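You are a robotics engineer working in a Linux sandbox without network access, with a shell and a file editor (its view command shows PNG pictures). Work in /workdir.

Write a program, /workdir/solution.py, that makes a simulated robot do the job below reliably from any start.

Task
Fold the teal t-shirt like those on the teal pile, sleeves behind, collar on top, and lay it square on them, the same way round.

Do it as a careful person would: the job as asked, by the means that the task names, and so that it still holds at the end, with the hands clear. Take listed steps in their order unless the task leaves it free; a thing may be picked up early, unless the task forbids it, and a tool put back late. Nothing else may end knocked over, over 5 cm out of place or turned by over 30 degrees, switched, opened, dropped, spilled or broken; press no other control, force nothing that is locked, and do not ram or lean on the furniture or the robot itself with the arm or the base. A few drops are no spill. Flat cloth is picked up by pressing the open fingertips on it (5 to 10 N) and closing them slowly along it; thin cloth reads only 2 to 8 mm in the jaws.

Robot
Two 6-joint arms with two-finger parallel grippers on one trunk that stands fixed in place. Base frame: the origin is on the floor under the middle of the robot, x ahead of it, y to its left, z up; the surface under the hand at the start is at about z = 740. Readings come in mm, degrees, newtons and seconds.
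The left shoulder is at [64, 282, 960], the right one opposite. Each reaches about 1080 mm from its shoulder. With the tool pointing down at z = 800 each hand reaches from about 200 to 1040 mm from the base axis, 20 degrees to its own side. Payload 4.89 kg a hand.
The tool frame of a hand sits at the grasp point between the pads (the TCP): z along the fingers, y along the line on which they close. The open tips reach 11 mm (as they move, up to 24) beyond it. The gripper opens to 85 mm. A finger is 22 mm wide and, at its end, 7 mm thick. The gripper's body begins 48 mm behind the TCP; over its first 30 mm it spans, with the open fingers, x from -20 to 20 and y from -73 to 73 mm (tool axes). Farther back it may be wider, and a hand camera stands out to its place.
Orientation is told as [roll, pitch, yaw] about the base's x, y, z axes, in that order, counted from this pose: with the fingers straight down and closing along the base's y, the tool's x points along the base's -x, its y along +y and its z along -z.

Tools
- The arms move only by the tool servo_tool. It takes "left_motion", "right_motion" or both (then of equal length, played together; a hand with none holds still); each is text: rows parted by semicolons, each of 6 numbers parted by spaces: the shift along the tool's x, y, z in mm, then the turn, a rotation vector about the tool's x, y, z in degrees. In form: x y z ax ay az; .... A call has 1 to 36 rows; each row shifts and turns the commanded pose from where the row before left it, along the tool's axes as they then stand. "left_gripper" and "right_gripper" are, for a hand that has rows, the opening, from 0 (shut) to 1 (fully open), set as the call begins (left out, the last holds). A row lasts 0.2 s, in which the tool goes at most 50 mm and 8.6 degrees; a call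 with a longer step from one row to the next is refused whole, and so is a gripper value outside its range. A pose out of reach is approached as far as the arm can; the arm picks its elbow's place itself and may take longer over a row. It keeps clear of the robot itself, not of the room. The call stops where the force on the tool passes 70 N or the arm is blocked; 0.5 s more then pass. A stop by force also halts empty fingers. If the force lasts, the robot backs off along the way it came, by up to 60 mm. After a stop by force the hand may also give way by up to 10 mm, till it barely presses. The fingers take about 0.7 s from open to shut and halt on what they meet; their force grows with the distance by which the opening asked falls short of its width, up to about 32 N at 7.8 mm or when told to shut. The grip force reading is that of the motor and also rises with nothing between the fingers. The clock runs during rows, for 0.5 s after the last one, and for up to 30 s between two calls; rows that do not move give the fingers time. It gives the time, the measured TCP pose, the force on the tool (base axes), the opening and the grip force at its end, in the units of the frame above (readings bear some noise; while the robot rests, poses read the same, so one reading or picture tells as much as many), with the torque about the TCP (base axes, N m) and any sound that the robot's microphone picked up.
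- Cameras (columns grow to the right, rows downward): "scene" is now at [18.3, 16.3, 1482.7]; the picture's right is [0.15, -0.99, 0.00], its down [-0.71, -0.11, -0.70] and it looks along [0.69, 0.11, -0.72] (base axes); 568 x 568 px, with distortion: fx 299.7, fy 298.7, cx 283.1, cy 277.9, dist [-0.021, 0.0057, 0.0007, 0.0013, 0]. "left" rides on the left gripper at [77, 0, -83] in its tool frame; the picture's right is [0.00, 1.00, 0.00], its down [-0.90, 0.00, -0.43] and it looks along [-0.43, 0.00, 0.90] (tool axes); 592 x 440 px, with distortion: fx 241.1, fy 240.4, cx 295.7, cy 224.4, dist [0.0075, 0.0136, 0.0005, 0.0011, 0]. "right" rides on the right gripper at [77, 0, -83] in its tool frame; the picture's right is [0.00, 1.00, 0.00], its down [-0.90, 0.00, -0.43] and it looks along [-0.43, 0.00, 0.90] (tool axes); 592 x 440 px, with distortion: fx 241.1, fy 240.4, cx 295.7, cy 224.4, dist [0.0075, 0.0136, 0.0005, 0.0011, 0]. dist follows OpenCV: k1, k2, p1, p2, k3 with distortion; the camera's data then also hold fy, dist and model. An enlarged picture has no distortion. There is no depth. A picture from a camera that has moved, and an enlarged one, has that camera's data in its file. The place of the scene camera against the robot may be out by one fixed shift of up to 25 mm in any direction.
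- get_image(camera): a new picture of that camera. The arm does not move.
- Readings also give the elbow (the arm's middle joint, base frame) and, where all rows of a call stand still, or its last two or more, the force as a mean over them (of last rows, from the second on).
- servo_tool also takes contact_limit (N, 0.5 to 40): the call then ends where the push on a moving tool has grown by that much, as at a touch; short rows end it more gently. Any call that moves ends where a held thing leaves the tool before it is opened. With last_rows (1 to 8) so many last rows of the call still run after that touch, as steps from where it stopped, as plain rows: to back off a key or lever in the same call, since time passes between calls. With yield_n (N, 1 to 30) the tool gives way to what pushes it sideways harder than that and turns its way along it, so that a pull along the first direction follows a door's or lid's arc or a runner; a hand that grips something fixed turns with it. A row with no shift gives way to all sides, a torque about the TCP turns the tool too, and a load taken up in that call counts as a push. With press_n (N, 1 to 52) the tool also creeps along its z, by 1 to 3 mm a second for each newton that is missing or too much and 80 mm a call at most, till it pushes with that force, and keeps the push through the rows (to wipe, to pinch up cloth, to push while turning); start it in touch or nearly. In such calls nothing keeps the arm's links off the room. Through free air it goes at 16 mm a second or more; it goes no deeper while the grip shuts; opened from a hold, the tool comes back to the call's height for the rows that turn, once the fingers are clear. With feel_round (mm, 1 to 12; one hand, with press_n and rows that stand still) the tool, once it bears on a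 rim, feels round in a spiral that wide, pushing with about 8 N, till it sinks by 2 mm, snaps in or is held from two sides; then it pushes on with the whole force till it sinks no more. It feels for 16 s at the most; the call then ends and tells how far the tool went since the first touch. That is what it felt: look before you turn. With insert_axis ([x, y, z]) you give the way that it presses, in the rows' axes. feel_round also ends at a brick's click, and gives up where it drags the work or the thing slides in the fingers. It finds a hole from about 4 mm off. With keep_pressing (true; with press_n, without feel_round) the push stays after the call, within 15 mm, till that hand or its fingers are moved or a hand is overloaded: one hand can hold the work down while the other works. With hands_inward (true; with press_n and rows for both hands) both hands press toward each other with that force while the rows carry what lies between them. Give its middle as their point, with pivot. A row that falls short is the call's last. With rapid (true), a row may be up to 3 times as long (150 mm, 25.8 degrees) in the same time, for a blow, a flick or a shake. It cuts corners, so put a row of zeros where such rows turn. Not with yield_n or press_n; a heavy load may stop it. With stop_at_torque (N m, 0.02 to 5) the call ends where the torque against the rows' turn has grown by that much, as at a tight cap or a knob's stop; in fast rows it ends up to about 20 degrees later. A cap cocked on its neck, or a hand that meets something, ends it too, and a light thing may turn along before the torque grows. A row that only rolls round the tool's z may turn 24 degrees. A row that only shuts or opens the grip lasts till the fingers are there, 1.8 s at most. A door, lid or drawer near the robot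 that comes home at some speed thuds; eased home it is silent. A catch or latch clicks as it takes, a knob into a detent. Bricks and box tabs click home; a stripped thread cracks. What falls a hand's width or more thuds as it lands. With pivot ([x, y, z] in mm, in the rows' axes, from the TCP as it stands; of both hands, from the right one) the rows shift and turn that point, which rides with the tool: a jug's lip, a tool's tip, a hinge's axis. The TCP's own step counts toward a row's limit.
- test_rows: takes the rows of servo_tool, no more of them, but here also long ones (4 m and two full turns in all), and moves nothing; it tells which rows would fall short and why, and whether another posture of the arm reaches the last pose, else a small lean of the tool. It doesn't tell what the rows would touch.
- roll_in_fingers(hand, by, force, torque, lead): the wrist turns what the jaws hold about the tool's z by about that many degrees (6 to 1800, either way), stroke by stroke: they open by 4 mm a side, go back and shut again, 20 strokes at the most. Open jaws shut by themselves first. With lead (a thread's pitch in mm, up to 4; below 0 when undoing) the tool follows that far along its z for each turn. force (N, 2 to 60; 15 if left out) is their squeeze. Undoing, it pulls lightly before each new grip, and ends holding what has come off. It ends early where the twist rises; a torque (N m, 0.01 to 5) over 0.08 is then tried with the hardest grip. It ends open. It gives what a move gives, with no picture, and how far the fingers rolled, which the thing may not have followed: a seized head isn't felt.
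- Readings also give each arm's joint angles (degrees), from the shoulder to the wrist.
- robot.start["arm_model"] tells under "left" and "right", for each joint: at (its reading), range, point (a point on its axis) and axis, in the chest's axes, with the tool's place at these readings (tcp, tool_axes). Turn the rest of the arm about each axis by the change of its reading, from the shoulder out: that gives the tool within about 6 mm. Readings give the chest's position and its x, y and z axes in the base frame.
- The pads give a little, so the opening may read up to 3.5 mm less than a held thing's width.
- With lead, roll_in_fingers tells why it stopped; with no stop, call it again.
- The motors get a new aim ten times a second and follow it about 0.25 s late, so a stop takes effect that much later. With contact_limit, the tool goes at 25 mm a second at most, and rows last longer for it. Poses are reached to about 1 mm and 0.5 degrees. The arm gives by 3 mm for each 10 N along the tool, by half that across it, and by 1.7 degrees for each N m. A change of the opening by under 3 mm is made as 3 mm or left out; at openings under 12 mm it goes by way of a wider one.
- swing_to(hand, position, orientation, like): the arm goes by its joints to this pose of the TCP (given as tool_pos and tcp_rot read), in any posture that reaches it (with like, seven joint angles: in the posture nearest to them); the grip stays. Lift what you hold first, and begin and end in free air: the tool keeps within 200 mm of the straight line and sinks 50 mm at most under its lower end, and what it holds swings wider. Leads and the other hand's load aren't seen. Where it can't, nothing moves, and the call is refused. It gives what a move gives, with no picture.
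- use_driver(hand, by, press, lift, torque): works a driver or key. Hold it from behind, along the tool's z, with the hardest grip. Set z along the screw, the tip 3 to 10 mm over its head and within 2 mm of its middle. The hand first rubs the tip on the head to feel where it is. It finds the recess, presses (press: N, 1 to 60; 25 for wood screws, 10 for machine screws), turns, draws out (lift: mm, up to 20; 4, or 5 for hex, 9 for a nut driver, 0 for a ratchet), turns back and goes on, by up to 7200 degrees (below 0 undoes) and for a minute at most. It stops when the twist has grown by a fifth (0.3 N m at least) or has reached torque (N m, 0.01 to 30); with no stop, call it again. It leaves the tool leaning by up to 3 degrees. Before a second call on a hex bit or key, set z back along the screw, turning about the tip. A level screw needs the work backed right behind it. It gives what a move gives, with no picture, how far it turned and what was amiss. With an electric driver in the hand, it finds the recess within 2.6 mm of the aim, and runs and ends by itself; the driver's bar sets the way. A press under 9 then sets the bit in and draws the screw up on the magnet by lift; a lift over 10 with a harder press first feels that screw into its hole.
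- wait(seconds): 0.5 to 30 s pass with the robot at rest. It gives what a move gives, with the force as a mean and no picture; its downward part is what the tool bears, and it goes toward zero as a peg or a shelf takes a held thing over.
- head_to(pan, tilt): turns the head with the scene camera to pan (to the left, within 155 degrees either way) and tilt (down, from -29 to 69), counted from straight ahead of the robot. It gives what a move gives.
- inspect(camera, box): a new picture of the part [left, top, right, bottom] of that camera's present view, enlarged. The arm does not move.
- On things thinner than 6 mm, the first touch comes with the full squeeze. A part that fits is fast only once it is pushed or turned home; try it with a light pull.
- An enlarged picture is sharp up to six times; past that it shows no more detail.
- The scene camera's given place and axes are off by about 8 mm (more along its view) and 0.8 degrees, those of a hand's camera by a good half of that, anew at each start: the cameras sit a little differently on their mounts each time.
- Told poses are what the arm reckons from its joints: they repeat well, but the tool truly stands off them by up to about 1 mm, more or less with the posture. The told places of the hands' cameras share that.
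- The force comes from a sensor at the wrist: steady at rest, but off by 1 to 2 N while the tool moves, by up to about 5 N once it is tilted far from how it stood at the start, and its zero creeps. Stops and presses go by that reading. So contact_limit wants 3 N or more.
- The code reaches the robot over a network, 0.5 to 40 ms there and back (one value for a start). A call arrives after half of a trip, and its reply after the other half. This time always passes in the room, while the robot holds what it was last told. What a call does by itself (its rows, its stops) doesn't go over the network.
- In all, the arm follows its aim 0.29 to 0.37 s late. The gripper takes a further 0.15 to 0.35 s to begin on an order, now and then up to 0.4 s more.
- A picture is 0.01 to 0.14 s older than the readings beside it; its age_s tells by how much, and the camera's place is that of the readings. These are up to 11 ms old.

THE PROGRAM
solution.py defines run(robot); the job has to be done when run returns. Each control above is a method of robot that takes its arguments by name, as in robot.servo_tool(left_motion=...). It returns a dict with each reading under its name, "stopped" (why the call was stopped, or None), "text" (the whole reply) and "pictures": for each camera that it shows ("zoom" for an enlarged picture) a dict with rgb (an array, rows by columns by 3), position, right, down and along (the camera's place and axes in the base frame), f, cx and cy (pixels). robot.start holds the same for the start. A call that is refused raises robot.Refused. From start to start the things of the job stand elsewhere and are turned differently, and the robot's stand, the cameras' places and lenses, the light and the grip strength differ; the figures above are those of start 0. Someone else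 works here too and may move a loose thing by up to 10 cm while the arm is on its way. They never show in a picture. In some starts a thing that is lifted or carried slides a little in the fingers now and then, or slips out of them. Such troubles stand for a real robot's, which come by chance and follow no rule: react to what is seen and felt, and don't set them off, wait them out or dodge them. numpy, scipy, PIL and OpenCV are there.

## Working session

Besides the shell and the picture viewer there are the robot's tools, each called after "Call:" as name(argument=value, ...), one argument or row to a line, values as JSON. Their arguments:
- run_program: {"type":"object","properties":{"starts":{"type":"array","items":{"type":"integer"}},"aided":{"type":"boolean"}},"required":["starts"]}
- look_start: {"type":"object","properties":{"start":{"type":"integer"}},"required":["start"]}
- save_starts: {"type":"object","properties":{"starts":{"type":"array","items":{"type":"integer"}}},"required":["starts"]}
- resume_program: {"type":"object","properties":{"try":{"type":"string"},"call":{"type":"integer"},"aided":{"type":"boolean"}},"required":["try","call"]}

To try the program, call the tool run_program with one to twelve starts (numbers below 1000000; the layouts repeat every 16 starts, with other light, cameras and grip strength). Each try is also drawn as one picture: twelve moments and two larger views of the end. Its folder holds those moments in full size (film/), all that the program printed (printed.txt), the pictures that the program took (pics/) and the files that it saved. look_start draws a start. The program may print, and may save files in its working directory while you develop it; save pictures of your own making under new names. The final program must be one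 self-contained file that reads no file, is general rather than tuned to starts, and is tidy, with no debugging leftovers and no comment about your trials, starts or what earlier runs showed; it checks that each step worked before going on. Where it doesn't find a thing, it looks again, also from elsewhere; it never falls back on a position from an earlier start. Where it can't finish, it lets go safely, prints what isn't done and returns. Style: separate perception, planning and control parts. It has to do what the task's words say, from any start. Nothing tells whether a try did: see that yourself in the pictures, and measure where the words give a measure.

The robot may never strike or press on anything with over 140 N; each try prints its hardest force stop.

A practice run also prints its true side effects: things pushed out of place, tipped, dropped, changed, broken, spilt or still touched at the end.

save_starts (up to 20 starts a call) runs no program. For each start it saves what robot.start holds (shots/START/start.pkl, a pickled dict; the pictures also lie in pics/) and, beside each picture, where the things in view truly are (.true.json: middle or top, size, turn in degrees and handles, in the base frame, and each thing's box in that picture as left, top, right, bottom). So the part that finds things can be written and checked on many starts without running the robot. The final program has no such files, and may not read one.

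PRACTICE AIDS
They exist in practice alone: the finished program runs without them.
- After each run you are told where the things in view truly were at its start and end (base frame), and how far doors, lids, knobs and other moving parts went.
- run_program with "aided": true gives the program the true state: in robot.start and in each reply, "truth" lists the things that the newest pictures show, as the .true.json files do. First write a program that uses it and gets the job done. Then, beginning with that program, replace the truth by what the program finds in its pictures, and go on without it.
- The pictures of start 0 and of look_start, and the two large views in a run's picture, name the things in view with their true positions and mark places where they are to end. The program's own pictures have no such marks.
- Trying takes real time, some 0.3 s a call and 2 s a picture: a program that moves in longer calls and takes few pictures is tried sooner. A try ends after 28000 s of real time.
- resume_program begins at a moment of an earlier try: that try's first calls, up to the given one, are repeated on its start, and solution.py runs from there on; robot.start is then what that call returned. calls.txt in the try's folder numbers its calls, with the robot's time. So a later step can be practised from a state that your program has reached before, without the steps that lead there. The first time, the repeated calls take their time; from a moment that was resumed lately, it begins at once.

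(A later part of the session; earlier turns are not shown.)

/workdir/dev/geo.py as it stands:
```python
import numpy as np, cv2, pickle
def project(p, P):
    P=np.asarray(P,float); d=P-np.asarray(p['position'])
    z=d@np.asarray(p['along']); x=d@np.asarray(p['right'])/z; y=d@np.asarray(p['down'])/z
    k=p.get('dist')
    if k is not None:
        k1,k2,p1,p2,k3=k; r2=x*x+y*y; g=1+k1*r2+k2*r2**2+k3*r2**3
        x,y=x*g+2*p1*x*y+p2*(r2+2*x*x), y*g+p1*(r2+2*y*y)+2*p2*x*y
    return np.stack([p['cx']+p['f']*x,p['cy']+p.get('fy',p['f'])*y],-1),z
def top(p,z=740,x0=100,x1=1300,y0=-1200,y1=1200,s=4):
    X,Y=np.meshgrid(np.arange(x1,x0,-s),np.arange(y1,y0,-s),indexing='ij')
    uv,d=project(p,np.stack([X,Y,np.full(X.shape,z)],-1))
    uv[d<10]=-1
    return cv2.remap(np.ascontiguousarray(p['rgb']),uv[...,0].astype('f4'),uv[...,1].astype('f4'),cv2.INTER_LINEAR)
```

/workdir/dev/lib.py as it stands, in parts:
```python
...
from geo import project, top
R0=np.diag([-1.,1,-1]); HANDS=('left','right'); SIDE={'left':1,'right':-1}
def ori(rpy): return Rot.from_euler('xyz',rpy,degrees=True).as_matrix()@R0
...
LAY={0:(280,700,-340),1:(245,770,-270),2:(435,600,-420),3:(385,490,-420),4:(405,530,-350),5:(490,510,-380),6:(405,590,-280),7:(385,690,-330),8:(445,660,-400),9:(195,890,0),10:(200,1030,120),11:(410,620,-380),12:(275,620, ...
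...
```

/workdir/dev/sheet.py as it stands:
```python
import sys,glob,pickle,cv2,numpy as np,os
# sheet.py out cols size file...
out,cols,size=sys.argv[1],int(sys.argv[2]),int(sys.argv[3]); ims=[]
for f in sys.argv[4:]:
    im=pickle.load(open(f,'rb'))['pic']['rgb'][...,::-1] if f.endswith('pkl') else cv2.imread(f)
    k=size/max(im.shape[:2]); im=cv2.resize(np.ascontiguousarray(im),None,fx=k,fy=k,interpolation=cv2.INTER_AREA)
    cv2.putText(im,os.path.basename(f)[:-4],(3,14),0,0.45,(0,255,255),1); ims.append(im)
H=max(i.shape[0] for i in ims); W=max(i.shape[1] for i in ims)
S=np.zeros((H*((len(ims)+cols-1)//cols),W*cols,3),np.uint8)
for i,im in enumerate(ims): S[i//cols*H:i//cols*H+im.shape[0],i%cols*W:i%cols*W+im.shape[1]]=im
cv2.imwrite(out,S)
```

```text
truly, at the start (base frame, mm): teal t-shirt middle [690.0, 13.0, 781.0], its own corners (two of the hem, then the upper outer ends) [[550.0, 43.0, 742.0], [688.0, 31.0, 741.0], [612.0, -72.0, 743.0], [613.0, 84.0, 741.0]], the middle of its top edge [830.0, 18.0, 749.0], 13% lying open; folded teal t-shirt middle [721.0, -487.0, 769.0], turned -92.0 degrees; folded teal t-shirt middle [726.0, -486.0, 749.0], turned -94.0 degrees
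truly, at the end (base frame, mm): teal t-shirt middle [727.0, 225.0, 1291.0], its own corners (two of the hem, then the upper outer ends) [[729.0, 93.0, 1047.0], [728.0, -135.0, 1347.0], [745.0, 187.0, 1096.0], [776.0, 397.0, 1314.0]], the middle of its top edge [746.0, 448.0, 1345.0], 18% lying open
g32
#18 servo_tool real 20/443 t=34.4 | L [584, 49, 768] F[0.6, 1.5, 7.0] w6.4 g33
#19 servo_tool real 51/494 t=36.7 | L [588, 21, 1247] F[-0.2, 1.9, -1.6] w6.4 g31
#20 servo_tool real 34/528 t=39.3 | L [584, 19, 1780] F[-0.94, 5.11, -0.05] w6.4 g31
   truth [[600, 10, 1786], [590, 22, 1804], [690, 27, 1239], [652, -57, 1226]] neck [560.0, 7.0, 1100.0] open 0.06 top 1806.0
#22 servo_tool real 63/592 t=44.2 | L [587, 471, 850] F[0.8, 1.3, 0.9] w6.0 g31
#23 servo_tool real 18/610 t=45.7 | L [584, 539, 850] F[0.3, -0.2, -0.5] w6.0 g30
#24 servo_tool real 19/630 t=47.2 | L [585, 540, 855] F[0.1, 0.0, -0.2] w59.6 g0
#25 servo_tool real 2/632 t=49.1 | L [624, 100, 1150] F[-0.2, 0.3, 0.0] w59.6 g0
   truth [[566, 588, 755], [573, 589, 776], [671, 161, 748], [659, 58, 757]] neck [533.0, 107.0, 742.0] open 0.25 top 820.0
   tail [572.76595745  10.38297872] [0.02304246 0.99973449]
#27 servo_tool real 2/635 t=51.0 | L [574, 34, 901] F[0.3, -0.1, 0.0] w59.6 g0
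#28 servo_tool real 12/647 t=52.7 | L [574, 34, 762] F[0.3, 0.4, 2.0] w59.6 g1
#29 servo_tool real 90/737 t=58.4 | L [574, 34, 767] F[1.7, 1.1, 5.8] w6.4 g18
#30 servo_tool real 17/754 t=59.3 | L [574, 34, 767] F[1.9, 1.2, 6.0] w6.4 g18
#31 servo_tool real 61/815 t=63.2 | L [586, 22, 1248] F[-0.3, 1.3, -1.6] w5.3 g40
#32 servo_tool real 26/842 t=65.7 | L [584, 22, 1780] F[-0.75, 4.87, 0.0] w5.3 g40
   truth [[712, 29, 1266], [604, 23, 1118], [631, -31, 1378], [619, -74, 1698]] neck [613.0, -21.0, 1740.0] open 0.07 top 1818.0
#34 servo_tool real 53/897 t=70.3 | L [583, 470, 952] F[0.7, 1.0, 0.5] w5.3 g40
#35 servo_tool real 19/916 t=72.4 | R [625, -40, 1100] F[-0.6, -0.3, 0.1] w85.1 g0
   truth [[656, 211, 742], [577, 50, 742], [632, 198, 768], [664, 437, 799]] neck [620.0, 450.0, 859.0] open 0.25 top 960.0
#37 servo_tool real 13/931 t=74.0 | R [583, 40, 900] F[-0.1, 0.8, 0.6] w60.5 g0
#38 servo_tool real 14/946 t=75.7 | R [584, 40, 764] F[-0.3, 0.5, 6.2] w60.7 g2
#39 servo_tool real 39/985 t=78.8 | R [584, 40, 770] F[-1.8, 0.7, 7.6] w5.5 g24
#40 servo_tool real 14/999 t=79.7 | R [584, 40, 770] F[-1.6, -0.3, 6.2] w5.5 g23
#41 servo_tool real 39/1038 t=82.6 | L [687, 496, 1381] F[0.6, -2.8, 0.0] w5.3 g40 | R [683, -140, 1379] F[-0.7, 7.1, -0.4] w4.8 g40
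#42 servo_tool real 10/1048 t=83.7 | L [685, 519, 1381] F[0.6, -8.0, 0.1] w5.3 g40 | R [685, -158, 1381] F[-0.5, 12.1, -0.4] w5.3 g40
   truth [[730, 94, 1047], [728, -135, 1347], [746, 187, 1096], [776, 397, 1314]] neck [746.0, 448.0, 1344.0] open 0.18 top 1392.0

start 8: the program ran to its end; ended at 76 s after 43 calls; force stops 0; side effects: staff shirt is still touched; picture: runs/005_start8/film.png
truly, at the start (base frame, mm): teal t-shirt middle [669.0, 1.0, 781.0], its own corners (two of the hem, then the upper outer ends) [[528.0, 26.0, 742.0], [667.0, 19.0, 741.0], [594.0, -87.0, 743.0], [590.0, 70.0, 741.0]], the middle of its top edge [809.0, 10.0, 749.0], 13% lying open; folded teal t-shirt middle [712.0, -553.0, 769.0], turned -85.0 degrees; folded teal t-shirt middle [716.0, -545.0, 749.0], turned -88.0 degrees
truly, at the end (base frame, mm): teal t-shirt middle [759.0, 127.0, 1209.0], its own corners (two of the hem, then the upper outer ends) [[779.0, 374.0, 886.0], [741.0, -72.0, 867.0], [777.0, -208.0, 1381.0], [755.0, 469.0, 1351.0]], the middle of its top edge [718.0, 112.0, 1278.0], 13% lying open
tool real 25/427 t=32.7 | L [657, 17, 769] F[-0.81, -1.3, 9.79] w6.8 g28
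#19 servo_tool real 65/493 t=34.9 | L [646, 21, 1246] F[1.1, -1.8, -0.8] w6.1 g28
#20 servo_tool real 34/526 t=37.4 | L [646, 21, 1750] F[1.65, -4.31, 2.27] w6.1 g28
   truth [[713, 76, 1500], [713, 15, 1710], [728, -1, 1197], [684, -56, 1087]] neck [737.0, 77.0, 1108.0] open 0.08 top 1783.0
#22 servo_tool real 59/587 t=41.9 | L [645, 470, 952] F[0.2, -2.3, 0.5] w5.3 g28
#23 servo_tool real 16/603 t=43.3 | L [644, 510, 850] F[-0.9, -1.0, -0.5] w5.3 g28
#24 servo_tool real 19/622 t=44.8 | L [645, 510, 855] F[-0.7, -0.4, 0.8] w60.4 g0
#25 servo_tool real 5/628 t=46.6 | L [685, 98, 1148] F[-0.7, -0.2, -0.1] w60.4 g0
   truth [[727, 328, 742], [625, 524, 741], [705, 46, 773], [607, -22, 741]] neck [718.0, 61.0, 741.0] open 0.24 top 804.0
   tail [620.4        -33.46666667] [0.01662579 0.99986178]
#27 servo_tool real 2/631 t=48.5 | L [621, -9, 900] F[-0.6, -0.7, 0.5] w40.3 g0
#28 servo_tool real 8/639 t=50.2 | L [621, -9, 766] F[-0.4, -1.0, 0.7] w40.3 g0
#29 servo_tool real 28/667 t=52.6 | L [621, -9, 766] F[-0.61, -0.75, 1.96] w3.4 g28
#30 servo_tool real 10/677 t=53.5 | L [621, -9, 766] F[-0.81, -0.79, 2.77] w3.4 g28
#31 servo_tool real 54/731 t=56.6 | L [647, 21, 1250] F[0.5, -2.1, -0.7] w3.4 g28
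#32 servo_tool real 30/761 t=59.1 | L [645, 20, 1750] F[1.42, -4.29, 2.17] w3.4 g28
   truth [[655, 13, 1259], [748, -60, 1043], [668, -41, 1102], [672, 9, 1742]] neck [626.0, 46.0, 1430.0] open 0.1 top 1775.0
#34 servo_tool real 48/810 t=63.4 | L [646, 473, 998] F[0.6, -2.2, 1.1] w3.4 g28
#35 servo_tool real 25/836 t=65.6 | R [685, -39, 1098] F[-0.5, -0.1, 0.5] w85.1 g0
   truth [[666, 170, 752], [796, 42, 741], [690, -2, 741], [644, 472, 968]] neck [683.0, 282.0, 776.0] open 0.25 top 992.0
#37 servo_tool real 20/858 t=67.5 | R [692, 18, 900] F[-0.8, 0.2, 0.6] w40.3 g0
#38 servo_tool real 18/876 t=69.2 | R [691, 18, 766] F[0.1, 0.7, 2.5] w40.3 g0
#39 servo_tool real 23/900 t=71.4 | R [690, 18, 768] F[-0.56, 0.75, 4.28] w4.2 g28
#40 servo_tool real 10/910 t=72.3 | R [690, 18, 768] F[-0.17, 1.55, 4.64] w4.2 g28
#41 servo_tool real 46/956 t=75.1 | L [746, 449, 1381] F[1.4, -6.7, 0.7] w3.4 g28 | R [743, -189, 1380] F[1.8, 1.3, 0.2] w4.2 g28
#42 servo_tool real 12/968 t=76.2 | L [745, 469, 1379] F[0.6, -10.9, 0.6] w4.2 g28 | R [745, -208, 1380] F[1.5, 5.6, 0.3] w4.6 g28
   truth [[774, 376, 886], [741, -71, 866], [777, -208, 1381], [755, 469, 1351]] neck [719.0, 112.0, 1277.0] open 0.12 top 1390.0

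start 11: the program ran to its end; ended at 82 s after 43 calls; force stops 0; side effects: staff shirt is still touched; picture: runs/005_start11/film.png
truly, at the start (base frame, mm): teal t-shirt middle [700.0, -1.0, 781.0], its own corners (two of the hem, then the upper outer ends) [[560.0, 29.0, 742.0], [698.0, 18.0, 741.0], [622.0, -86.0, 743.0], [623.0, 71.0, 741.0]], the middle of its top edge [841.0, 4.0, 749.0], 13% lying open; folded teal t-shirt middle [653.0, -544.0, 769.0], turned -78.0 degrees; folded teal t-shirt middle [654.0, -534.0, 749.0], turned -81.0 degrees
truly, at the end (base frame, mm): teal t-shirt middle [719.0, 107.0, 1231.0], its own corners (two of the hem, then the upper outer ends) [[825.0, 281.0, 926.0], [738.0, -127.0, 924.0], [742.0, -219.0, 1367.0], [729.0, 457.0, 1361.0]], the middle of its top edge [735.0, 120.0, 1228.0], 16% lying open
rvo_tool real 15/404 t=33.5 | L [566, -13, 768] F[1.4, 0.1, 5.5] w4.4 g39
#19 servo_tool real 52/456 t=36.3 | L [612, 19, 1248] F[-0.2, -0.6, -2.0] w4.4 g39
#20 servo_tool real 30/487 t=38.7 | L [610, 20, 1770] F[-0.83, -2.92, -0.62] w4.4 g39
   truth [[658, -17, 1496], [617, -12, 1755], [740, -18, 1299], [648, -47, 1134]] neck [659.0, 33.0, 1167.0] open 0.08 top 1802.0
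#22 servo_tool real 55/543 t=43.2 | L [610, 470, 925] F[0.6, -1.0, -0.4] w4.0 g39
#23 servo_tool real 15/558 t=44.4 | L [610, 469, 850] F[0.2, 0.0, 0.6] w4.0 g39
#24 servo_tool real 17/575 t=45.8 | L [610, 470, 855] F[0.1, -0.1, 0.1] w60.5 g0
#25 servo_tool real 9/583 t=47.5 | L [650, 99, 1150] F[0.2, -0.4, 0.1] w60.5 g0
   truth [[655, 288, 751], [667, 525, 756], [684, 213, 741], [614, -4, 741]] neck [642.0, 59.0, 742.0] open 0.27 top 810.0
   tail [623.53333333 -29.46666667] [-0.26547866  0.96411674]
#27 servo_tool real 1/586 t=49.0 | L [617, -6, 900] F[0.0, -0.2, -0.3] w60.5 g0
#28 servo_tool real 7/593 t=50.6 | L [618, -7, 763] F[-0.1, 0.0, 3.1] w60.8 g1
#29 servo_tool real 59/652 t=54.9 | L [618, -7, 768] F[1.2, 1.5, 6.3] w4.4 g39
#30 servo_tool real 12/664 t=55.7 | L [618, -7, 768] F[1.3, 1.5, 6.7] w4.4 g39
#31 servo_tool real 51/715 t=57.9 | L [614, 19, 1248] F[1.3, -1.3, -2.7] w4.0 g39
#32 servo_tool real 42/757 t=60.3 | L [612, 20, 1770] F[-0.94, -2.99, -0.87] w4.0 g39
   truth [[707, 45, 1253], [680, 112, 1029], [708, -17, 1102], [635, 6, 1772]] neck [571.0, -28.0, 1427.0] open 0.08 top 1803.0
#34 servo_tool real 63/822 t=64.5 | L [612, 469, 1030] F[0.4, -1.3, -0.6] w4.0 g39
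#35 servo_tool real 26/848 t=66.7 | R [650, -40, 1100] F[0.2, 0.1, 0.4] w85.2 g0
   truth [[621, 223, 741], [661, 141, 741], [693, 80, 742], [620, 470, 1003]] neck [559.0, 285.0, 784.0] open 0.22 top 1033.0
#37 servo_tool real 23/873 t=69.2 | R [662, 89, 900] F[0.6, 0.4, -1.0] w60.5 g0
#38 servo_tool real 22/895 t=71.6 | R [663, 90, 762] F[0.6, 0.1, 1.2] w60.5 g0
#39 servo_tool real 64/959 t=77.2 | R [663, 91, 767] F[0.8, -0.1, 5.9] w6.0 g16
#40 servo_tool real 11/969 t=78.0 | R [663, 91, 767] F[0.7, -0.1, 5.8] w6.0 g15
#41 servo_tool real 41/1010 t=81.1 | L [712, 438, 1380] F[0.7, -4.0, -2.5] w4.0 g39 | R [711, -199, 1379] F[0.5, 1.3, -0.9] w5.2 g39
#42 servo_tool real 10/1019 t=82.1 | L [710, 458, 1381] F[0.0, -10.9, -1.9] w4.4 g39 | R [710, -217, 1379] F[0.7, 6.6, 0.1] w5.2 g39
   truth [[825, 280, 926], [740, -128, 924], [742, -219, 1367], [729, 457, 1361]] neck [735.0, 120.0, 1228.0] open 0.16 top 1400.0

start 12: the program ran to its end; ended at 83 s after 43 calls; force stops 0; side effects: staff shirt is still touched; picture: runs/005_start12/film.png
truly, at the start (base frame, mm): teal t-shirt middle [610.0, -29.0, 781.0], its own corners (two of the hem, then the upper outer ends) [[473.0, 13.0, 742.0], [609.0, -10.0, 741.0], [525.0, -107.0, 743.0], [539.0, 49.0, 741.0]], the middle of its top edge [750.0, -36.0, 749.0], 13% lying open; folded teal t-shirt middle [576.0, -541.0, 769.0], turned -106.0 degrees; folded teal t-shirt middle [580.0, -532.0, 749.0], turned -108.0 degrees
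truly, at the end (base frame, mm): teal t-shirt middle [646.0, 152.0, 1215.0], its own corners (two of the hem, then the upper outer ends) [[617.0, -209.0, 1352.0], [695.0, -137.0, 1020.0], [626.0, 345.0, 929.0], [657.0, 233.0, 1179.0]], the middle of its top edge [606.0, 428.0, 1298.0], 17% lying open
al 15/419 t=33.9 | L [466, -10, 768] F[-1.35, -0.55, 7.48] w5.9 g5
#19 servo_tool real 65/484 t=37.6 | L [522, 19, 1247] F[-0.1, -0.5, -0.6] w3.1 g23
#20 servo_tool real 28/512 t=40.0 | L [519, 21, 1790] F[1.69, 0.01, 2.69] w3.1 g23
   truth [[457, 41, 1444], [500, 8, 1725], [513, 4, 1222], [577, 117, 1084]] neck [496.0, -46.0, 1123.0] open 0.09 top 1794.0
#22 servo_tool real 50/564 t=44.5 | L [518, 467, 995] F[0.1, -0.9, -0.1] w3.1 g23
#23 servo_tool real 17/581 t=46.0 | L [520, 469, 850] F[-0.7, -0.6, 0.9] w2.7 g23
#24 servo_tool real 16/598 t=47.5 | L [520, 469, 855] F[-0.7, -0.3, -0.6] w60.5 g0
#25 servo_tool real 3/600 t=49.2 | L [560, 100, 1150] F[-0.2, -0.2, 0.4] w60.5 g0
   truth [[454, 297, 742], [430, 491, 742], [480, 64, 773], [476, 76, 741]] neck [530.0, -39.0, 747.0] open 0.29 top 802.0
   tail [599.54545455 -51.54545455] [-0.24112104  0.97049505]
#27 servo_tool real 2/605 t=51.0 | L [594, -29, 900] F[-0.8, -1.0, 0.5] w40.6 g0
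#28 servo_tool real 10/615 t=52.7 | L [594, -28, 766] F[-0.9, -0.9, 1.2] w40.6 g0
#29 servo_tool real 69/684 t=58.4 | L [595, -28, 767] F[-0.07, -0.52, 4.57] w3.9 g5
#30 servo_tool real 13/697 t=59.2 | L [595, -28, 767] F[-0.12, -0.55, 5.15] w3.9 g5
#31 servo_tool real 48/745 t=62.2 | L [520, 21, 1248] F[0.2, -0.4, -0.9] w2.0 g23
#32 servo_tool real 24/769 t=64.6 | L [521, 20, 1789] F[1.99, -0.16, 3.02] w2.0 g22
   truth [[535, -18, 1114], [488, 128, 1072], [601, -63, 1352], [561, 25, 1519]] neck [586.0, -6.0, 1712.0] open 0.09 top 1810.0
#34 servo_tool real 44/815 t=68.9 | L [520, 468, 1008] F[0.6, -0.5, 0.0] w2.0 g23
#35 servo_tool real 19/835 t=71.2 | R [560, -40, 1099] F[0.0, 0.2, -0.3] w85.0 g0
   truth [[511, -9, 742], [602, 102, 742], [507, 172, 798], [573, 345, 750]] neck [563.0, 446.0, 895.0] open 0.24 top 989.0
#37 servo_tool real 18/855 t=73.4 | R [505, 8, 900] F[0.2, 0.3, 1.2] w40.2 g0
#38 servo_tool real 16/871 t=75.1 | R [505, 8, 766] F[0.5, 0.4, 2.4] w40.2 g0
#39 servo_tool real 29/900 t=78.0 | R [505, 8, 767] F[0.02, 0.57, 3.0] w4.3 g23
#40 servo_tool real 8/908 t=78.8 | R [505, 8, 767] F[0.01, 0.29, 2.91] w4.3 g23
#41 servo_tool real 34/942 t=81.9 | L [621, 448, 1380] F[1.4, -1.4, -0.1] w2.0 g23 | R [616, -190, 1379] F[-0.1, 1.0, -1.9] w3.9 g23
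#42 servo_tool real 9/951 t=83.0 | L [619, 470, 1379] F[0.3, -3.5, -0.3] w2.0 g23 | R [619, -209, 1380] F[-0.2, 4.4, -1.6] w3.9 g22
   truth [[617, -209, 1352], [696, -137, 1020], [625, 345, 929], [656, 233, 1179]] neck [606.0, 428.0, 1298.0] open 0.17 top 1389.0

start 15: the program ran to its end; ended at 81 s after 43 calls; force stops 0; side effects: staff shirt is still touched; picture: runs/005_start15/film.png
truly, at the start (base frame, mm): teal t-shirt middle [618.0, 24.0, 781.0], its own corners (two of the hem, then the upper outer ends) [[484.0, 74.0, 742.0], [619.0, 43.0, 741.0], [529.0, -49.0, 743.0], [552.0, 106.0, 741.0]], the middle of its top edge [758.0, 9.0, 749.0], 13% lying open; folded teal t-shirt middle [617.0, -415.0, 769.0], turned -69.0 degrees; folded teal t-shirt middle [616.0, -414.0, 749.0], turned -72.0 degrees
truly, at the end (base frame, mm): teal t-shirt middle [637.0, 231.0, 1308.0], its own corners (two of the hem, then the upper outer ends) [[644.0, 169.0, 1087.0], [609.0, -75.0, 1349.0], [677.0, 116.0, 1160.0], [649.0, 488.0, 1305.0]], the middle of its top edge [642.0, 390.0, 1249.0], 15% lying open
_tool real 13/417 t=33.5 | L [522, 79, 768] F[-0.3, -0.8, 5.3] w4.3 g45
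#19 servo_tool real 48/465 t=35.9 | L [520, 90, 1247] F[1.7, 0.1, -1.5] w4.3 g45
#20 servo_tool real 38/504 t=38.4 | L [520, 90, 1790] F[3.67, -1.8, 2.77] w3.9 g45
   truth [[605, 112, 1599], [544, 75, 1816], [560, 159, 1264], [595, 112, 1150]] neck [460.0, 126.0, 1127.0] open 0.08 top 1821.0
#22 servo_tool real 56/561 t=42.9 | L [522, 539, 931] F[0.1, 0.0, 0.4] w3.9 g45
#23 servo_tool real 16/577 t=44.2 | L [521, 540, 850] F[0.5, -0.2, -0.5] w3.9 g45
#24 servo_tool real 18/595 t=45.8 | L [521, 540, 855] F[0.8, 0.3, -1.2] w60.5 g0
#25 servo_tool real 4/600 t=47.4 | L [560, 170, 1150] F[0.2, 0.6, -0.8] w60.5 g0
   truth [[513, 474, 747], [497, 604, 746], [549, 198, 741], [572, 99, 741]] neck [449.0, 157.0, 749.0] open 0.27 top 822.0
   tail [516.36923077  18.4       ] [-0.06270254  0.99803226]
#27 servo_tool real 2/603 t=49.3 | L [515, 41, 901] F[0.7, -0.1, -0.3] w60.5 g0
#28 servo_tool real 12/615 t=51.0 | L [517, 42, 764] F[1.2, 0.1, 6.5] w60.8 g2
#29 servo_tool real 46/661 t=54.0 | L [516, 42, 770] F[0.8, -0.2, 5.2] w4.7 g45
#30 servo_tool real 15/676 t=54.9 | L [516, 41, 770] F[-0.4, 0.5, 7.0] w4.7 g45
#31 servo_tool real 43/719 t=57.2 | L [520, 90, 1247] F[0.8, 0.1, -2.4] w4.3 g45
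#32 servo_tool real 38/757 t=59.7 | L [518, 89, 1790] F[3.63, -2.13, 3.16] w4.3 g45
   truth [[613, 97, 1294], [476, 160, 1149], [532, -15, 1313], [585, 63, 1707]] neck [609.0, 71.0, 1602.0] open 0.1 top 1825.0
#34 servo_tool real 67/826 t=64.2 | L [524, 539, 931] F[-0.1, -0.6, 0.4] w4.3 g45
#35 servo_tool real 26/852 t=66.3 | R [558, 31, 1099] F[0.3, -0.6, 0.5] w85.0 g0
   truth [[530, 245, 749], [446, 172, 742], [524, 142, 779], [512, 518, 819]] neck [533.0, 430.0, 742.0] open 0.25 top 930.0
#37 servo_tool real 23/878 t=68.1 | R [403, 110, 901] F[-0.4, 0.1, 0.4] w60.5 g0
#38 servo_tool real 21/899 t=69.8 | R [403, 111, 764] F[0.5, -0.8, 6.3] w60.8 g1
#39 servo_tool real 89/988 t=75.5 | R [403, 112, 770] F[0.4, -1.0, 6.0] w6.2 g15
#40 servo_tool real 15/1003 t=76.4 | R [403, 112, 770] F[0.3, -1.2, 5.4] w6.2 g15
#41 servo_tool real 41/1044 t=79.5 | L [620, 537, 1383] F[2.2, -19.6, 1.9] w4.7 g45 | R [618, -90, 1379] F[-1.2, 19.7, -2.2] w8.2 g22
#42 servo_tool real 16/1059 t=81.3 | L [620, 559, 1382] F[3.0, -38.1, 1.3] w5.5 g45 | R [618, -108, 1379] F[-2.4, 39.1, -2.8] w7.0 g40
   truth [[643, 169, 1087], [609, -75, 1349], [677, 116, 1160], [649, 488, 1305]] neck [642.0, 390.0, 1249.0] open 0.15 top 1396.0
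```

```bash
cd /workdir; ls runs
```

```text
002_start0
003_start0
004_start0
004_start6
005_start0
005_start1
005_start11
005_start12
005_start15
005_start2
005_start3
005_start4
005_start5
005_start6
005_start7
005_start8
```

```bash
cd /workdir; sed -i "s/^R0=np.diag/import builtins\ndef print(*a,**k):\n    with open('log.txt','a') if 'runs' in os.getcwd() else open('\/dev\/stdout','a') as f: builtins.print(*a,file=f)\nR0=np.diag/" dev/lib.py; python3 dev/sheet.py /tmp/a.png 4 400 $(for s in 0 1 6 7 8 11 12 15; do ls runs/005_start$s/my/07*; done);  python3 dev/sheet.py /tmp/b.png 4 400 $(for s in 0 1 6 7 8 11 12 15; do ls runs/005_start$s/my/05*; done)
```

```text
(no output)
```

View /tmp/a.png

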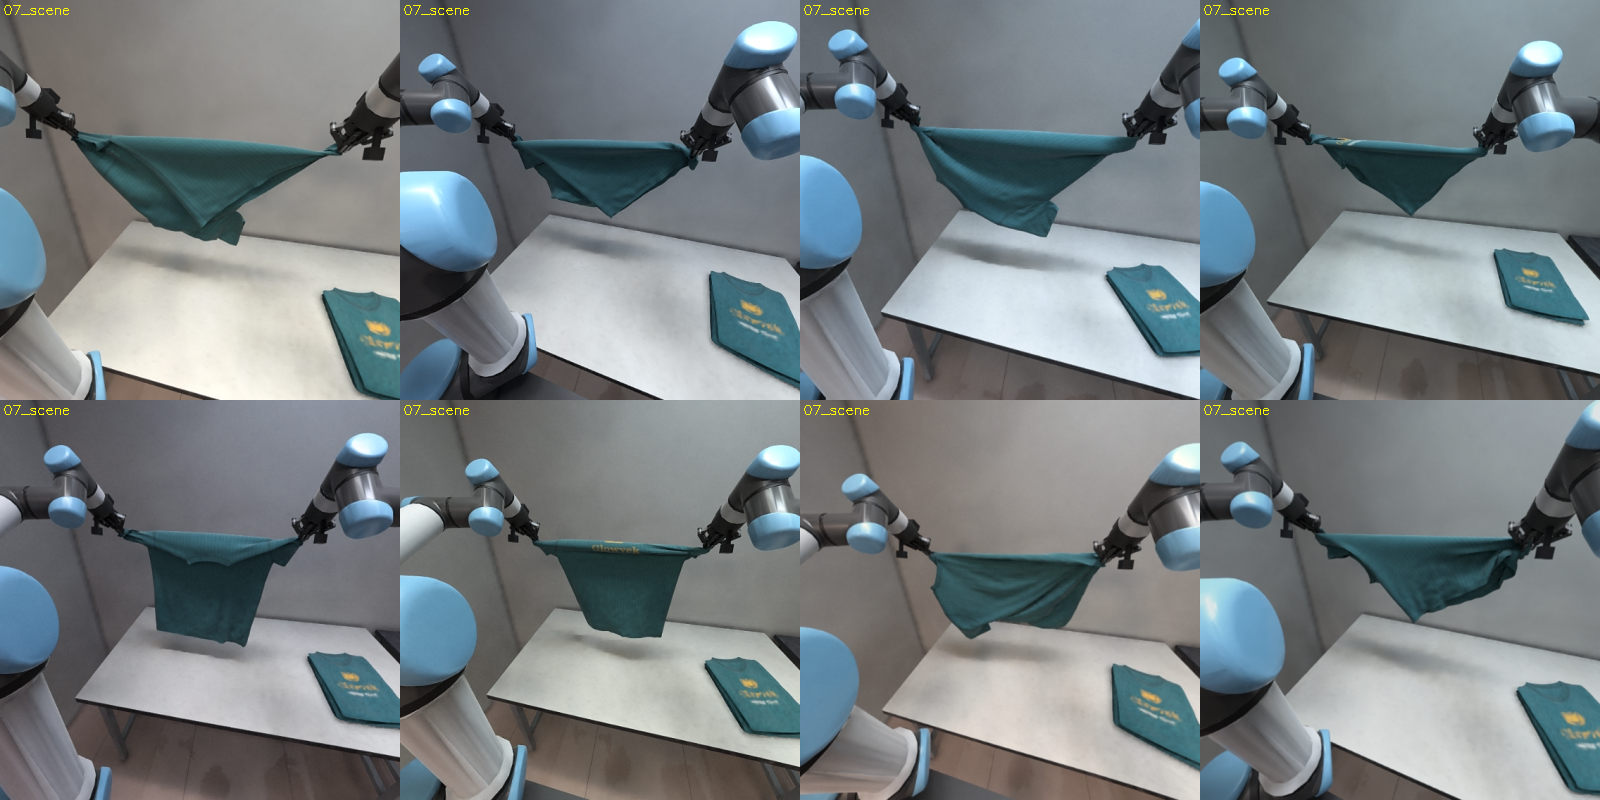

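View /tmp/b.png

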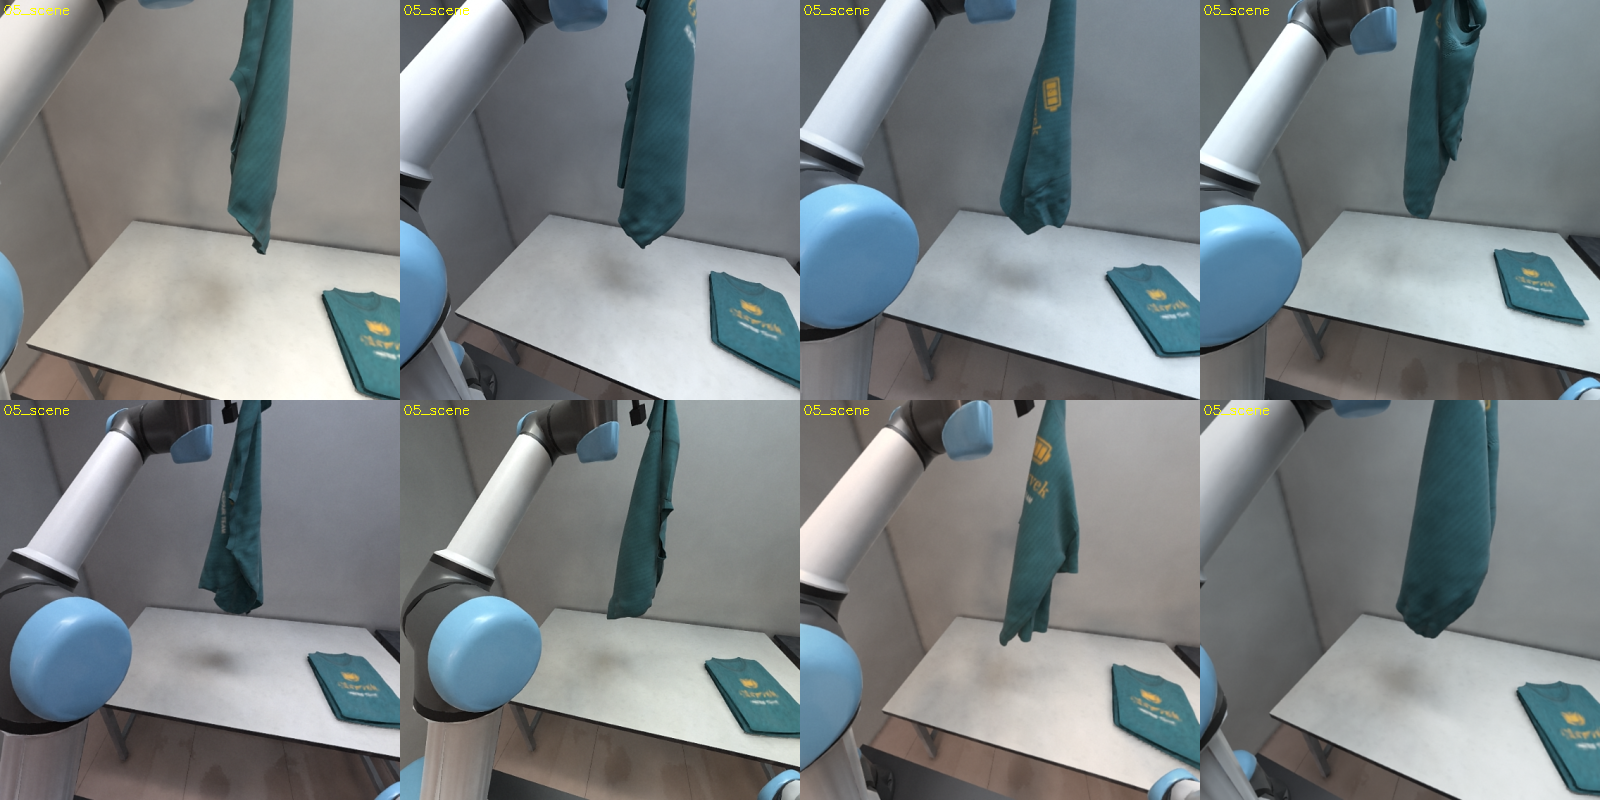

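```bash
cd /workdir/runs; python3 - <<'E'
import re
for s in (0,1,6,7,8,11,12,15):
    L=[l for l in open(f'005_start{s}/printed.txt') if l.startswith('#') and 'servo' in l]
    P=[]
    for l in L:
        m=re.search(r't=([\d.]+) \| (.) \[(-?\d+), (-?\d+), (\d+)\] F\[(.*?)\] w([\d.]+) g(\d+)',l)
        P.append((float(m[1]),m[2],int(m[5]),float(m[6].split(',')[2]),float(m[7]),int(m[8]),'STOP' in l))
    o=[]
    for i in range(1,len(P)-2):
        if P[i-1][4]>30 and P[i][4]<20 and P[i-1][1]==P[i][1]:
            j=i
            while P[j][2]<800: j+=1
            o.append('F%.0f>%.0f %.1fs w%.1f g%d>w%.1f g%d'%(P[i-1][3],P[i][3],P[i][0]-P[i-1][0],P[i][4],P[i][5],P[j][4],P[j][5]))
    print(s,(40,40,60,60)[s%4],'press' if s%2 else '',' | '.join(o[:3]),'stops',sum(p[6] for p in P))
E
grep -h STOP 005_start{0,1,6,7,8,11,12,15}/printed.txt | cut -c1-200 | head -5; grep -h STOP 005_start[2345]/printed.txt | sed 's/.*STOP//' | sort | uniq -c
```

```text
0 40  F8>8 1.5s w5.9 g32>w5.5 g32 | F2>4 5.6s w4.1 g11>w3.7 g10 | F5>6 5.7s w4.8 g10>w4.1 g8 stops 0
1 40 press F8>6 5.7s w6.8 g17>w6.0 g14 | F6>6 2.3s w4.0 g45>w4.0 g44 | F4>6 1.5s w4.4 g45>w4.0 g45 stops 0
6 60  F-0>0 1.7s w0.0 g16>w0.0 g16 | F1>5 5.7s w8.1 g5>w7.5 g4 | F1>3 3.5s w4.8 g22>w4.8 g23 stops 0
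7 60 press F4>6 5.7s w7.6 g19>w7.1 g17 | F4>7 2.9s w6.4 g32>w6.4 g31 | F2>6 5.7s w6.4 g18>w5.3 g40 stops 0
8 40  F6>8 5.7s w6.8 g15>w6.1 g13 | F7>9 1.4s w6.8 g27>w6.1 g28 | F1>2 2.4s w3.4 g28>w3.4 g28 stops 0
11 60 press F6>6 2.6s w7.5 g36>w7.2 g35 | F4>7 2.8s w4.4 g39>w4.4 g39 | F3>6 4.3s w4.4 g39>w4.0 g39 stops 0
12 40  F7>8 2.1s w7.0 g15>w5.1 g23 | F5>7 5.7s w5.9 g5>w3.1 g23 | F1>5 5.7s w3.9 g5>w2.0 g23 stops 0
15 60 press F5>6 2.7s w6.6 g39>w6.2 g37 | F2>7 3.2s w4.3 g45>w4.3 g45 | F6>5 3.0s w4.7 g45>w4.3 g45 stops 0
```

```bash
cd /workdir
mkdir -p src; cat > src/a_head.py <<'E'
"""Spread a crumpled t-shirt, fold it like those on the pile and lay it on them.

The parts: geometry, perception (pictures to outlines and poses), planning (outlines to
grasps and paths), control (paths to robot calls) and the job that strings them together.
Lengths are in mm and angles in degrees, in the robot's base frame.
"""
from dataclasses import dataclass

import cv2
import numpy as np
from scipy import ndimage, optimize
from scipy.spatial.transform import Rotation

HANDS = ("left", "right")
SIDE = {"left": 1, "right": -1}
NOMINAL_TABLE_Z = 740.0


class Trouble(Exception):
    """A step went wrong in a way that a new look and a new try may mend."""


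E
cat > src/b_geometry.py <<'E'
# ----------------------------------------------------------------------------------------
# Geometry
# ----------------------------------------------------------------------------------------
# A pose is [x, y, z, yaw, lean_x, lean_y]: the fingers point down, are turned by yaw about
# the vertical and then leaned toward (lean_x, lean_y) by that vector's length.

FINGERS_DOWN = np.diag([-1.0, 1.0, -1.0])


def heading(angle):
    """The level unit vector at this angle from the x axis."""
    a = np.radians(angle)
    return np.stack([np.cos(a), np.sin(a)], -1)


def bearing(v):
    v = np.asarray(v)
    return np.degrees(np.arctan2(v[..., 1], v[..., 0]))


def wrap(angle, period=360.0):
    return (angle + period / 2) % period - period / 2


def unit(v):
    return v / max(np.linalg.norm(v), 1e-9)


def turned(points, angle):
    c, s = heading(angle)
    return np.asarray(points, float) @ np.array([[c, s], [-s, c]])


def at_height(points, z):
    points = np.asarray(points, float)
    return np.concatenate([points, np.full(points.shape[:-1] + (1,), float(z))], -1)


def lean_matrix(lean):
    return cv2.Rodrigues(np.radians([lean[1], -lean[0], 0.0]))[0]


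def axes_of(pose):
    c, s = heading(pose[3])
    return lean_matrix(pose[4:]) @ np.array([[c, -s, 0], [s, c, 0], [0, 0, 1]]) @ FINGERS_DOWN


def pose_of(position, axes, yaw_near):
    lean = unit(axes[:2, 2]) * np.degrees(np.arccos(np.clip(-axes[2, 2], -1, 1)))
    yaw = bearing(-(lean_matrix(lean).T @ axes)[:2, 0])
    return np.array([*position, yaw_near + wrap(yaw - yaw_near), *lean])


def tip_reach(opening):
    """How far the fingertips stand beyond the TCP; they swing on 57 mm links."""
    sine = opening / 114.3 - 0.1
    return 11 + 57.15 * (np.sqrt(1 - sine ** 2) - 0.765)


class Arm:
    """Reach of one arm in its elbow-up posture. The right arm is worked out mirrored."""

    SLACK = 12.0

    def __init__(self, hand, model, chest):
        self.mirror = np.array([1.0, SIDE[hand], 1.0])
        point = (np.array(model["point"]) + chest) * self.mirror
        axis = np.array(model["axis"]) * self.mirror
        tcp = (np.array(model["tcp"]) + chest) * self.mirror
        out = axis[1] * np.sign(axis[1] @ (point[0] - point[1]))
        forearm_end = point[5] + axis[5] * ((point[6] - point[5]) @ axis[5])
        self.root = np.array([*point[0, :2], point[1, 2]])
        self.base = (self.root * self.mirror)[:2]
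        self.upper = np.linalg.norm(np.cross(point[3] - point[1], out))
        self.fore = np.linalg.norm(np.cross(point[4] - point[3], out))
        self.wrist = np.linalg.norm(forearm_end - point[5])
        self.tool = np.linalg.norm(tcp - forearm_end)
        self.inset = (self.root - forearm_end) @ out
        self.limits = np.array(model["range"])[[1, 3, 4, 5, 6]] + [6, -6]

    def azimuth(self, place):
        """The way the arm points when its hand is over this place."""
        d = (np.asarray(place)[:2] - self.base)
        r = max(np.linalg.norm(d), self.inset + 1)
        return bearing(d) + self.mirror[1] * np.degrees(np.arcsin(self.inset / r))

    def reaches(self, pose):
        axes = axes_of(pose)
        x, z = axes[:, 0] * self.mirror, axes[:, 2] * self.mirror
        w = pose[:3] * self.mirror - self.tool * z - self.root
        r = np.hypot(w[0], w[1])
        if r < self.inset + 70:
            return False
        pan = np.arctan2(w[1], w[0]) + np.arcsin(self.inset / r)
        ahead = np.array([np.cos(pan), np.sin(pan), 0.0])
        out = np.array([-ahead[1], ahead[0], 0.0])
        link = unit(np.cross(z, out))
        w = w - self.wrist * link
        span = np.hypot(w @ ahead, w[2])
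        if not 160 < span < self.upper + self.fore - self.SLACK or abs(z @ out) > 0.88:
            return False
        elbow = np.arccos((span ** 2 - self.upper ** 2 - self.fore ** 2) / (2 * self.upper * self.fore))
        lift = np.arctan2(w @ ahead, w[2]) - np.arctan2(self.fore * np.sin(elbow),
                                                       self.upper + self.fore * np.cos(elbow))
        bend = (np.degrees(lift + elbow - np.arctan2(link @ ahead, link[2])) + 166) % 360 - 76
        roll = np.degrees(np.arctan2(np.cross(link, x) @ z, -link @ x))
        joints = np.array([np.degrees(lift), np.degrees(elbow), bend, 90.0, roll])
        unwound = abs(pose[3] - self.mirror[1] * np.degrees(pan)) < 200
        return unwound and bool(np.all((joints > self.limits[:, 0]) & (joints < self.limits[:, 1])))

    def pose_at(self, position, yaw, least_lean=0, most_lean=100):
        """The most upright pose that puts the TCP here, or None."""
        away = heading(self.azimuth(position))
        for lean in [*range(least_lean, most_lean + 1, 5), -10, -20, -30]:
            pose = np.array([*position, yaw, *(lean * away)])
            if self.reaches(pose):
                return pose
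        return None

    def margin(self, places, z):
        """Roughly how far inside the comfortable reach these places lie at height z."""
        r = np.linalg.norm(np.asarray(places) - self.base, axis=-1)
        full = self.upper + self.fore + np.hypot(self.wrist, self.tool) - 2 * self.SLACK
        rise = np.asarray(z, float) - self.root[2]
        outer = np.sqrt(np.maximum(full ** 2 - rise ** 2, 0.0)) + np.minimum(rise, 0) * 0.12
        return np.minimum(outer - r, r - 300.0)


@dataclass
class Rect:
    """A level rectangle; its length lies along its angle."""

    centre: np.ndarray
    angle: float
    length: float
    width: float

    def place(self, local):
        return self.centre + turned(local, self.angle)

    def local(self, points):
        return turned(np.asarray(points) - self.centre, -self.angle)

    def corners(self, grow=0.0):
        """Front left, front right, back right, back left."""
        a, b = self.length / 2 + grow, self.width / 2 + grow
        return self.place([[a, b], [a, -b], [-a, -b], [-a, b]])

    def depth(self, points):
        """How far inside these points are; below zero outside."""
        over = np.abs(self.local(points)) - [self.length / 2, self.width / 2]
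        return -np.linalg.norm(np.maximum(over, 0), axis=-1) - np.minimum(over.max(-1), 0)


E
cd dev; python3 - <<'E'
import pickle,cv2,numpy as np
from geo import *
# colour statistics of shirt, robot blue, table
for s in range(16):
    d=pickle.load(open(f'../shots/{s}/start.pkl','rb')); im=d['pictures']['scene']['rgb'].astype(float)+2
    r,g,b=im[...,0],im[...,1],im[...,2]
    m=((g-r)/(g+r)>0.12)&(g>25)
    hue=(b-g)/(g-r+1e-6)
    t=top(d['pictures']['scene'],s=5); from lib import LAY; n,yl,yp=LAY[s]
    tab=np.median(t[(1300-n-400)//5:(1300-n-100)//5,(1200-yl+150)//5:(1200-yl+400)//5].reshape(-1,3),0)
    te=m&(hue<0.5); bl=m&(hue>=0.5)
    print(s,'table',tab,'teal',np.median(im[te],0),np.round(np.percentile(hue[te],[5,50,95]),2),np.round(np.percentile(((g-r)/(g+r))[te],[10,50]),2),'blue',np.median(im[bl],0),np.round(np.percentile(hue[bl],[5,50]),2))
E
```

```text
0 table [179. 177. 169.] teal [ 70. 116. 120.] [0.   0.09 0.47] [0.15 0.24] blue [ 99. 140. 165.] [0.52 0.58]
1 table [169. 173. 175.] teal [ 61. 103. 115.] [0.21 0.27 0.35] [0.19 0.26] blue [ 91. 138. 175.] [0.72 0.79]
2 table [151. 157. 157.] teal [ 57.  96. 105.] [0.13 0.24 0.32] [0.19 0.26] blue [ 73. 105. 127.] [0.55 0.67]
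3 table [173. 178. 176.] teal [ 71. 119. 128.] [0.08 0.2  0.33] [0.15 0.24] blue [ 79. 113. 137.] [0.61 0.68]
4 table [160. 154. 147.] teal [56. 88. 91.] [0.   0.12 0.39] [0.14 0.22] blue [ 75. 103. 121.] [0.56 0.63]
5 table [246. 235. 224.] teal [ 97. 146. 151.] [0.   0.11 0.3 ] [0.14 0.2 ] blue [ 83. 111. 132.] [0.58 0.7 ]
6 table [189. 202. 210.] teal [ 66. 115. 131.] [0.24 0.33 0.41] [0.16 0.27] blue [ 86. 126. 157.] [0.67 0.79]
7 table [173. 184. 186.] teal [ 61. 106. 117.] [0.17 0.25 0.37] [0.17 0.27] blue [ 76. 117. 146.] [0.62 0.69]
8 table [169. 167. 170.] teal [ 67. 108. 121.] [0.22 0.31 0.41] [0.17 0.24] blue [ 76. 107. 137.] [0.69 0.91]
9 table [118. 119. 118.] teal [43. 76. 83.] [0.14 0.24 0.33] [0.22 0.29] blue [ 64.  98. 124.] [0.66 0.77]
10 table [97. 97. 95.] teal [ 63. 110. 113.] [0.   0.08 0.5 ] [0.15 0.25] blue [ 96. 138. 163.] [0.51 0.56]
11 table [176. 179. 171.] teal [ 61. 100. 104.] [0.   0.11 0.49] [0.15 0.24] blue [ 89. 128. 152.] [0.52 0.6 ]
12 table [163. 158. 153.] teal [ 67. 108. 115.] [0.07 0.17 0.35] [0.15 0.24] blue [ 85. 117. 138.] [0.56 0.66]
13 table [173. 180. 179.] teal [ 68. 116. 126.] [0.12 0.23 0.44] [0.15 0.25] blue [ 73. 105. 127.] [0.56 0.67]
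14 table [167. 165. 164.] teal [ 67. 117. 129.] [0.15 0.25 0.38] [0.16 0.27] blue [ 92. 128. 158.] [0.59 0.8 ]
15 table [169. 171. 170.] teal [ 61. 104. 113.] [0.14 0.22 0.34] [0.15 0.26] blue [ 74. 108. 132.] [0.62 0.71]
```

Call:
save_starts(
  starts=[16,17,18,19,20,21,22,23,24,25,26,27,28,29,30,31],
)

```text
shots/16: start.pkl, pics/000_scene.true.json, pics/000_right.true.json, pics/000_left.true.json
shots/17: start.pkl, pics/000_scene.true.json, pics/000_right.true.json, pics/000_left.true.json
shots/18: start.pkl, pics/000_scene.true.json, pics/000_right.true.json, pics/000_left.true.json
shots/19: start.pkl, pics/000_scene.true.json, pics/000_right.true.json, pics/000_left.true.json
shots/20: start.pkl, pics/000_scene.true.json, pics/000_right.true.json, pics/000_left.true.json
shots/21: start.pkl, pics/000_scene.true.json, pics/000_right.true.json, pics/000_left.true.json
shots/22: start.pkl, pics/000_scene.true.json, pics/000_right.true.json, pics/000_left.true.json
shots/23: start.pkl, pics/000_scene.true.json, pics/000_right.true.json, pics/000_left.true.json
shots/24: start.pkl, pics/000_scene.true.json, pics/000_right.true.json, pics/000_left.true.json
shots/25: start.pkl, pics/000_scene.true.json, pics/000_right.true.json, pics/000_left.true.json
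shots/26: start.pkl, pics/000_scene.true.json, pics/000_right.true.json, pics/000_left.true.json
shots/27: start.pkl, pics/000_scene.true.json, pics/000_right.true.json, pics/000_left.true.json
shots/28: start.pkl, pics/000_scene.true.json, pics/000_right.true.json, pics/000_left.true.json
shots/29: start.pkl, pics/000_scene.true.json, pics/000_right.true.json, pics/000_left.true.json
shots/30: start.pkl, pics/000_scene.true.json, pics/000_right.true.json, pics/000_left.true.json
shots/31: start.pkl, pics/000_scene.true.json, pics/000_right.true.json, pics/000_left.true.json
```

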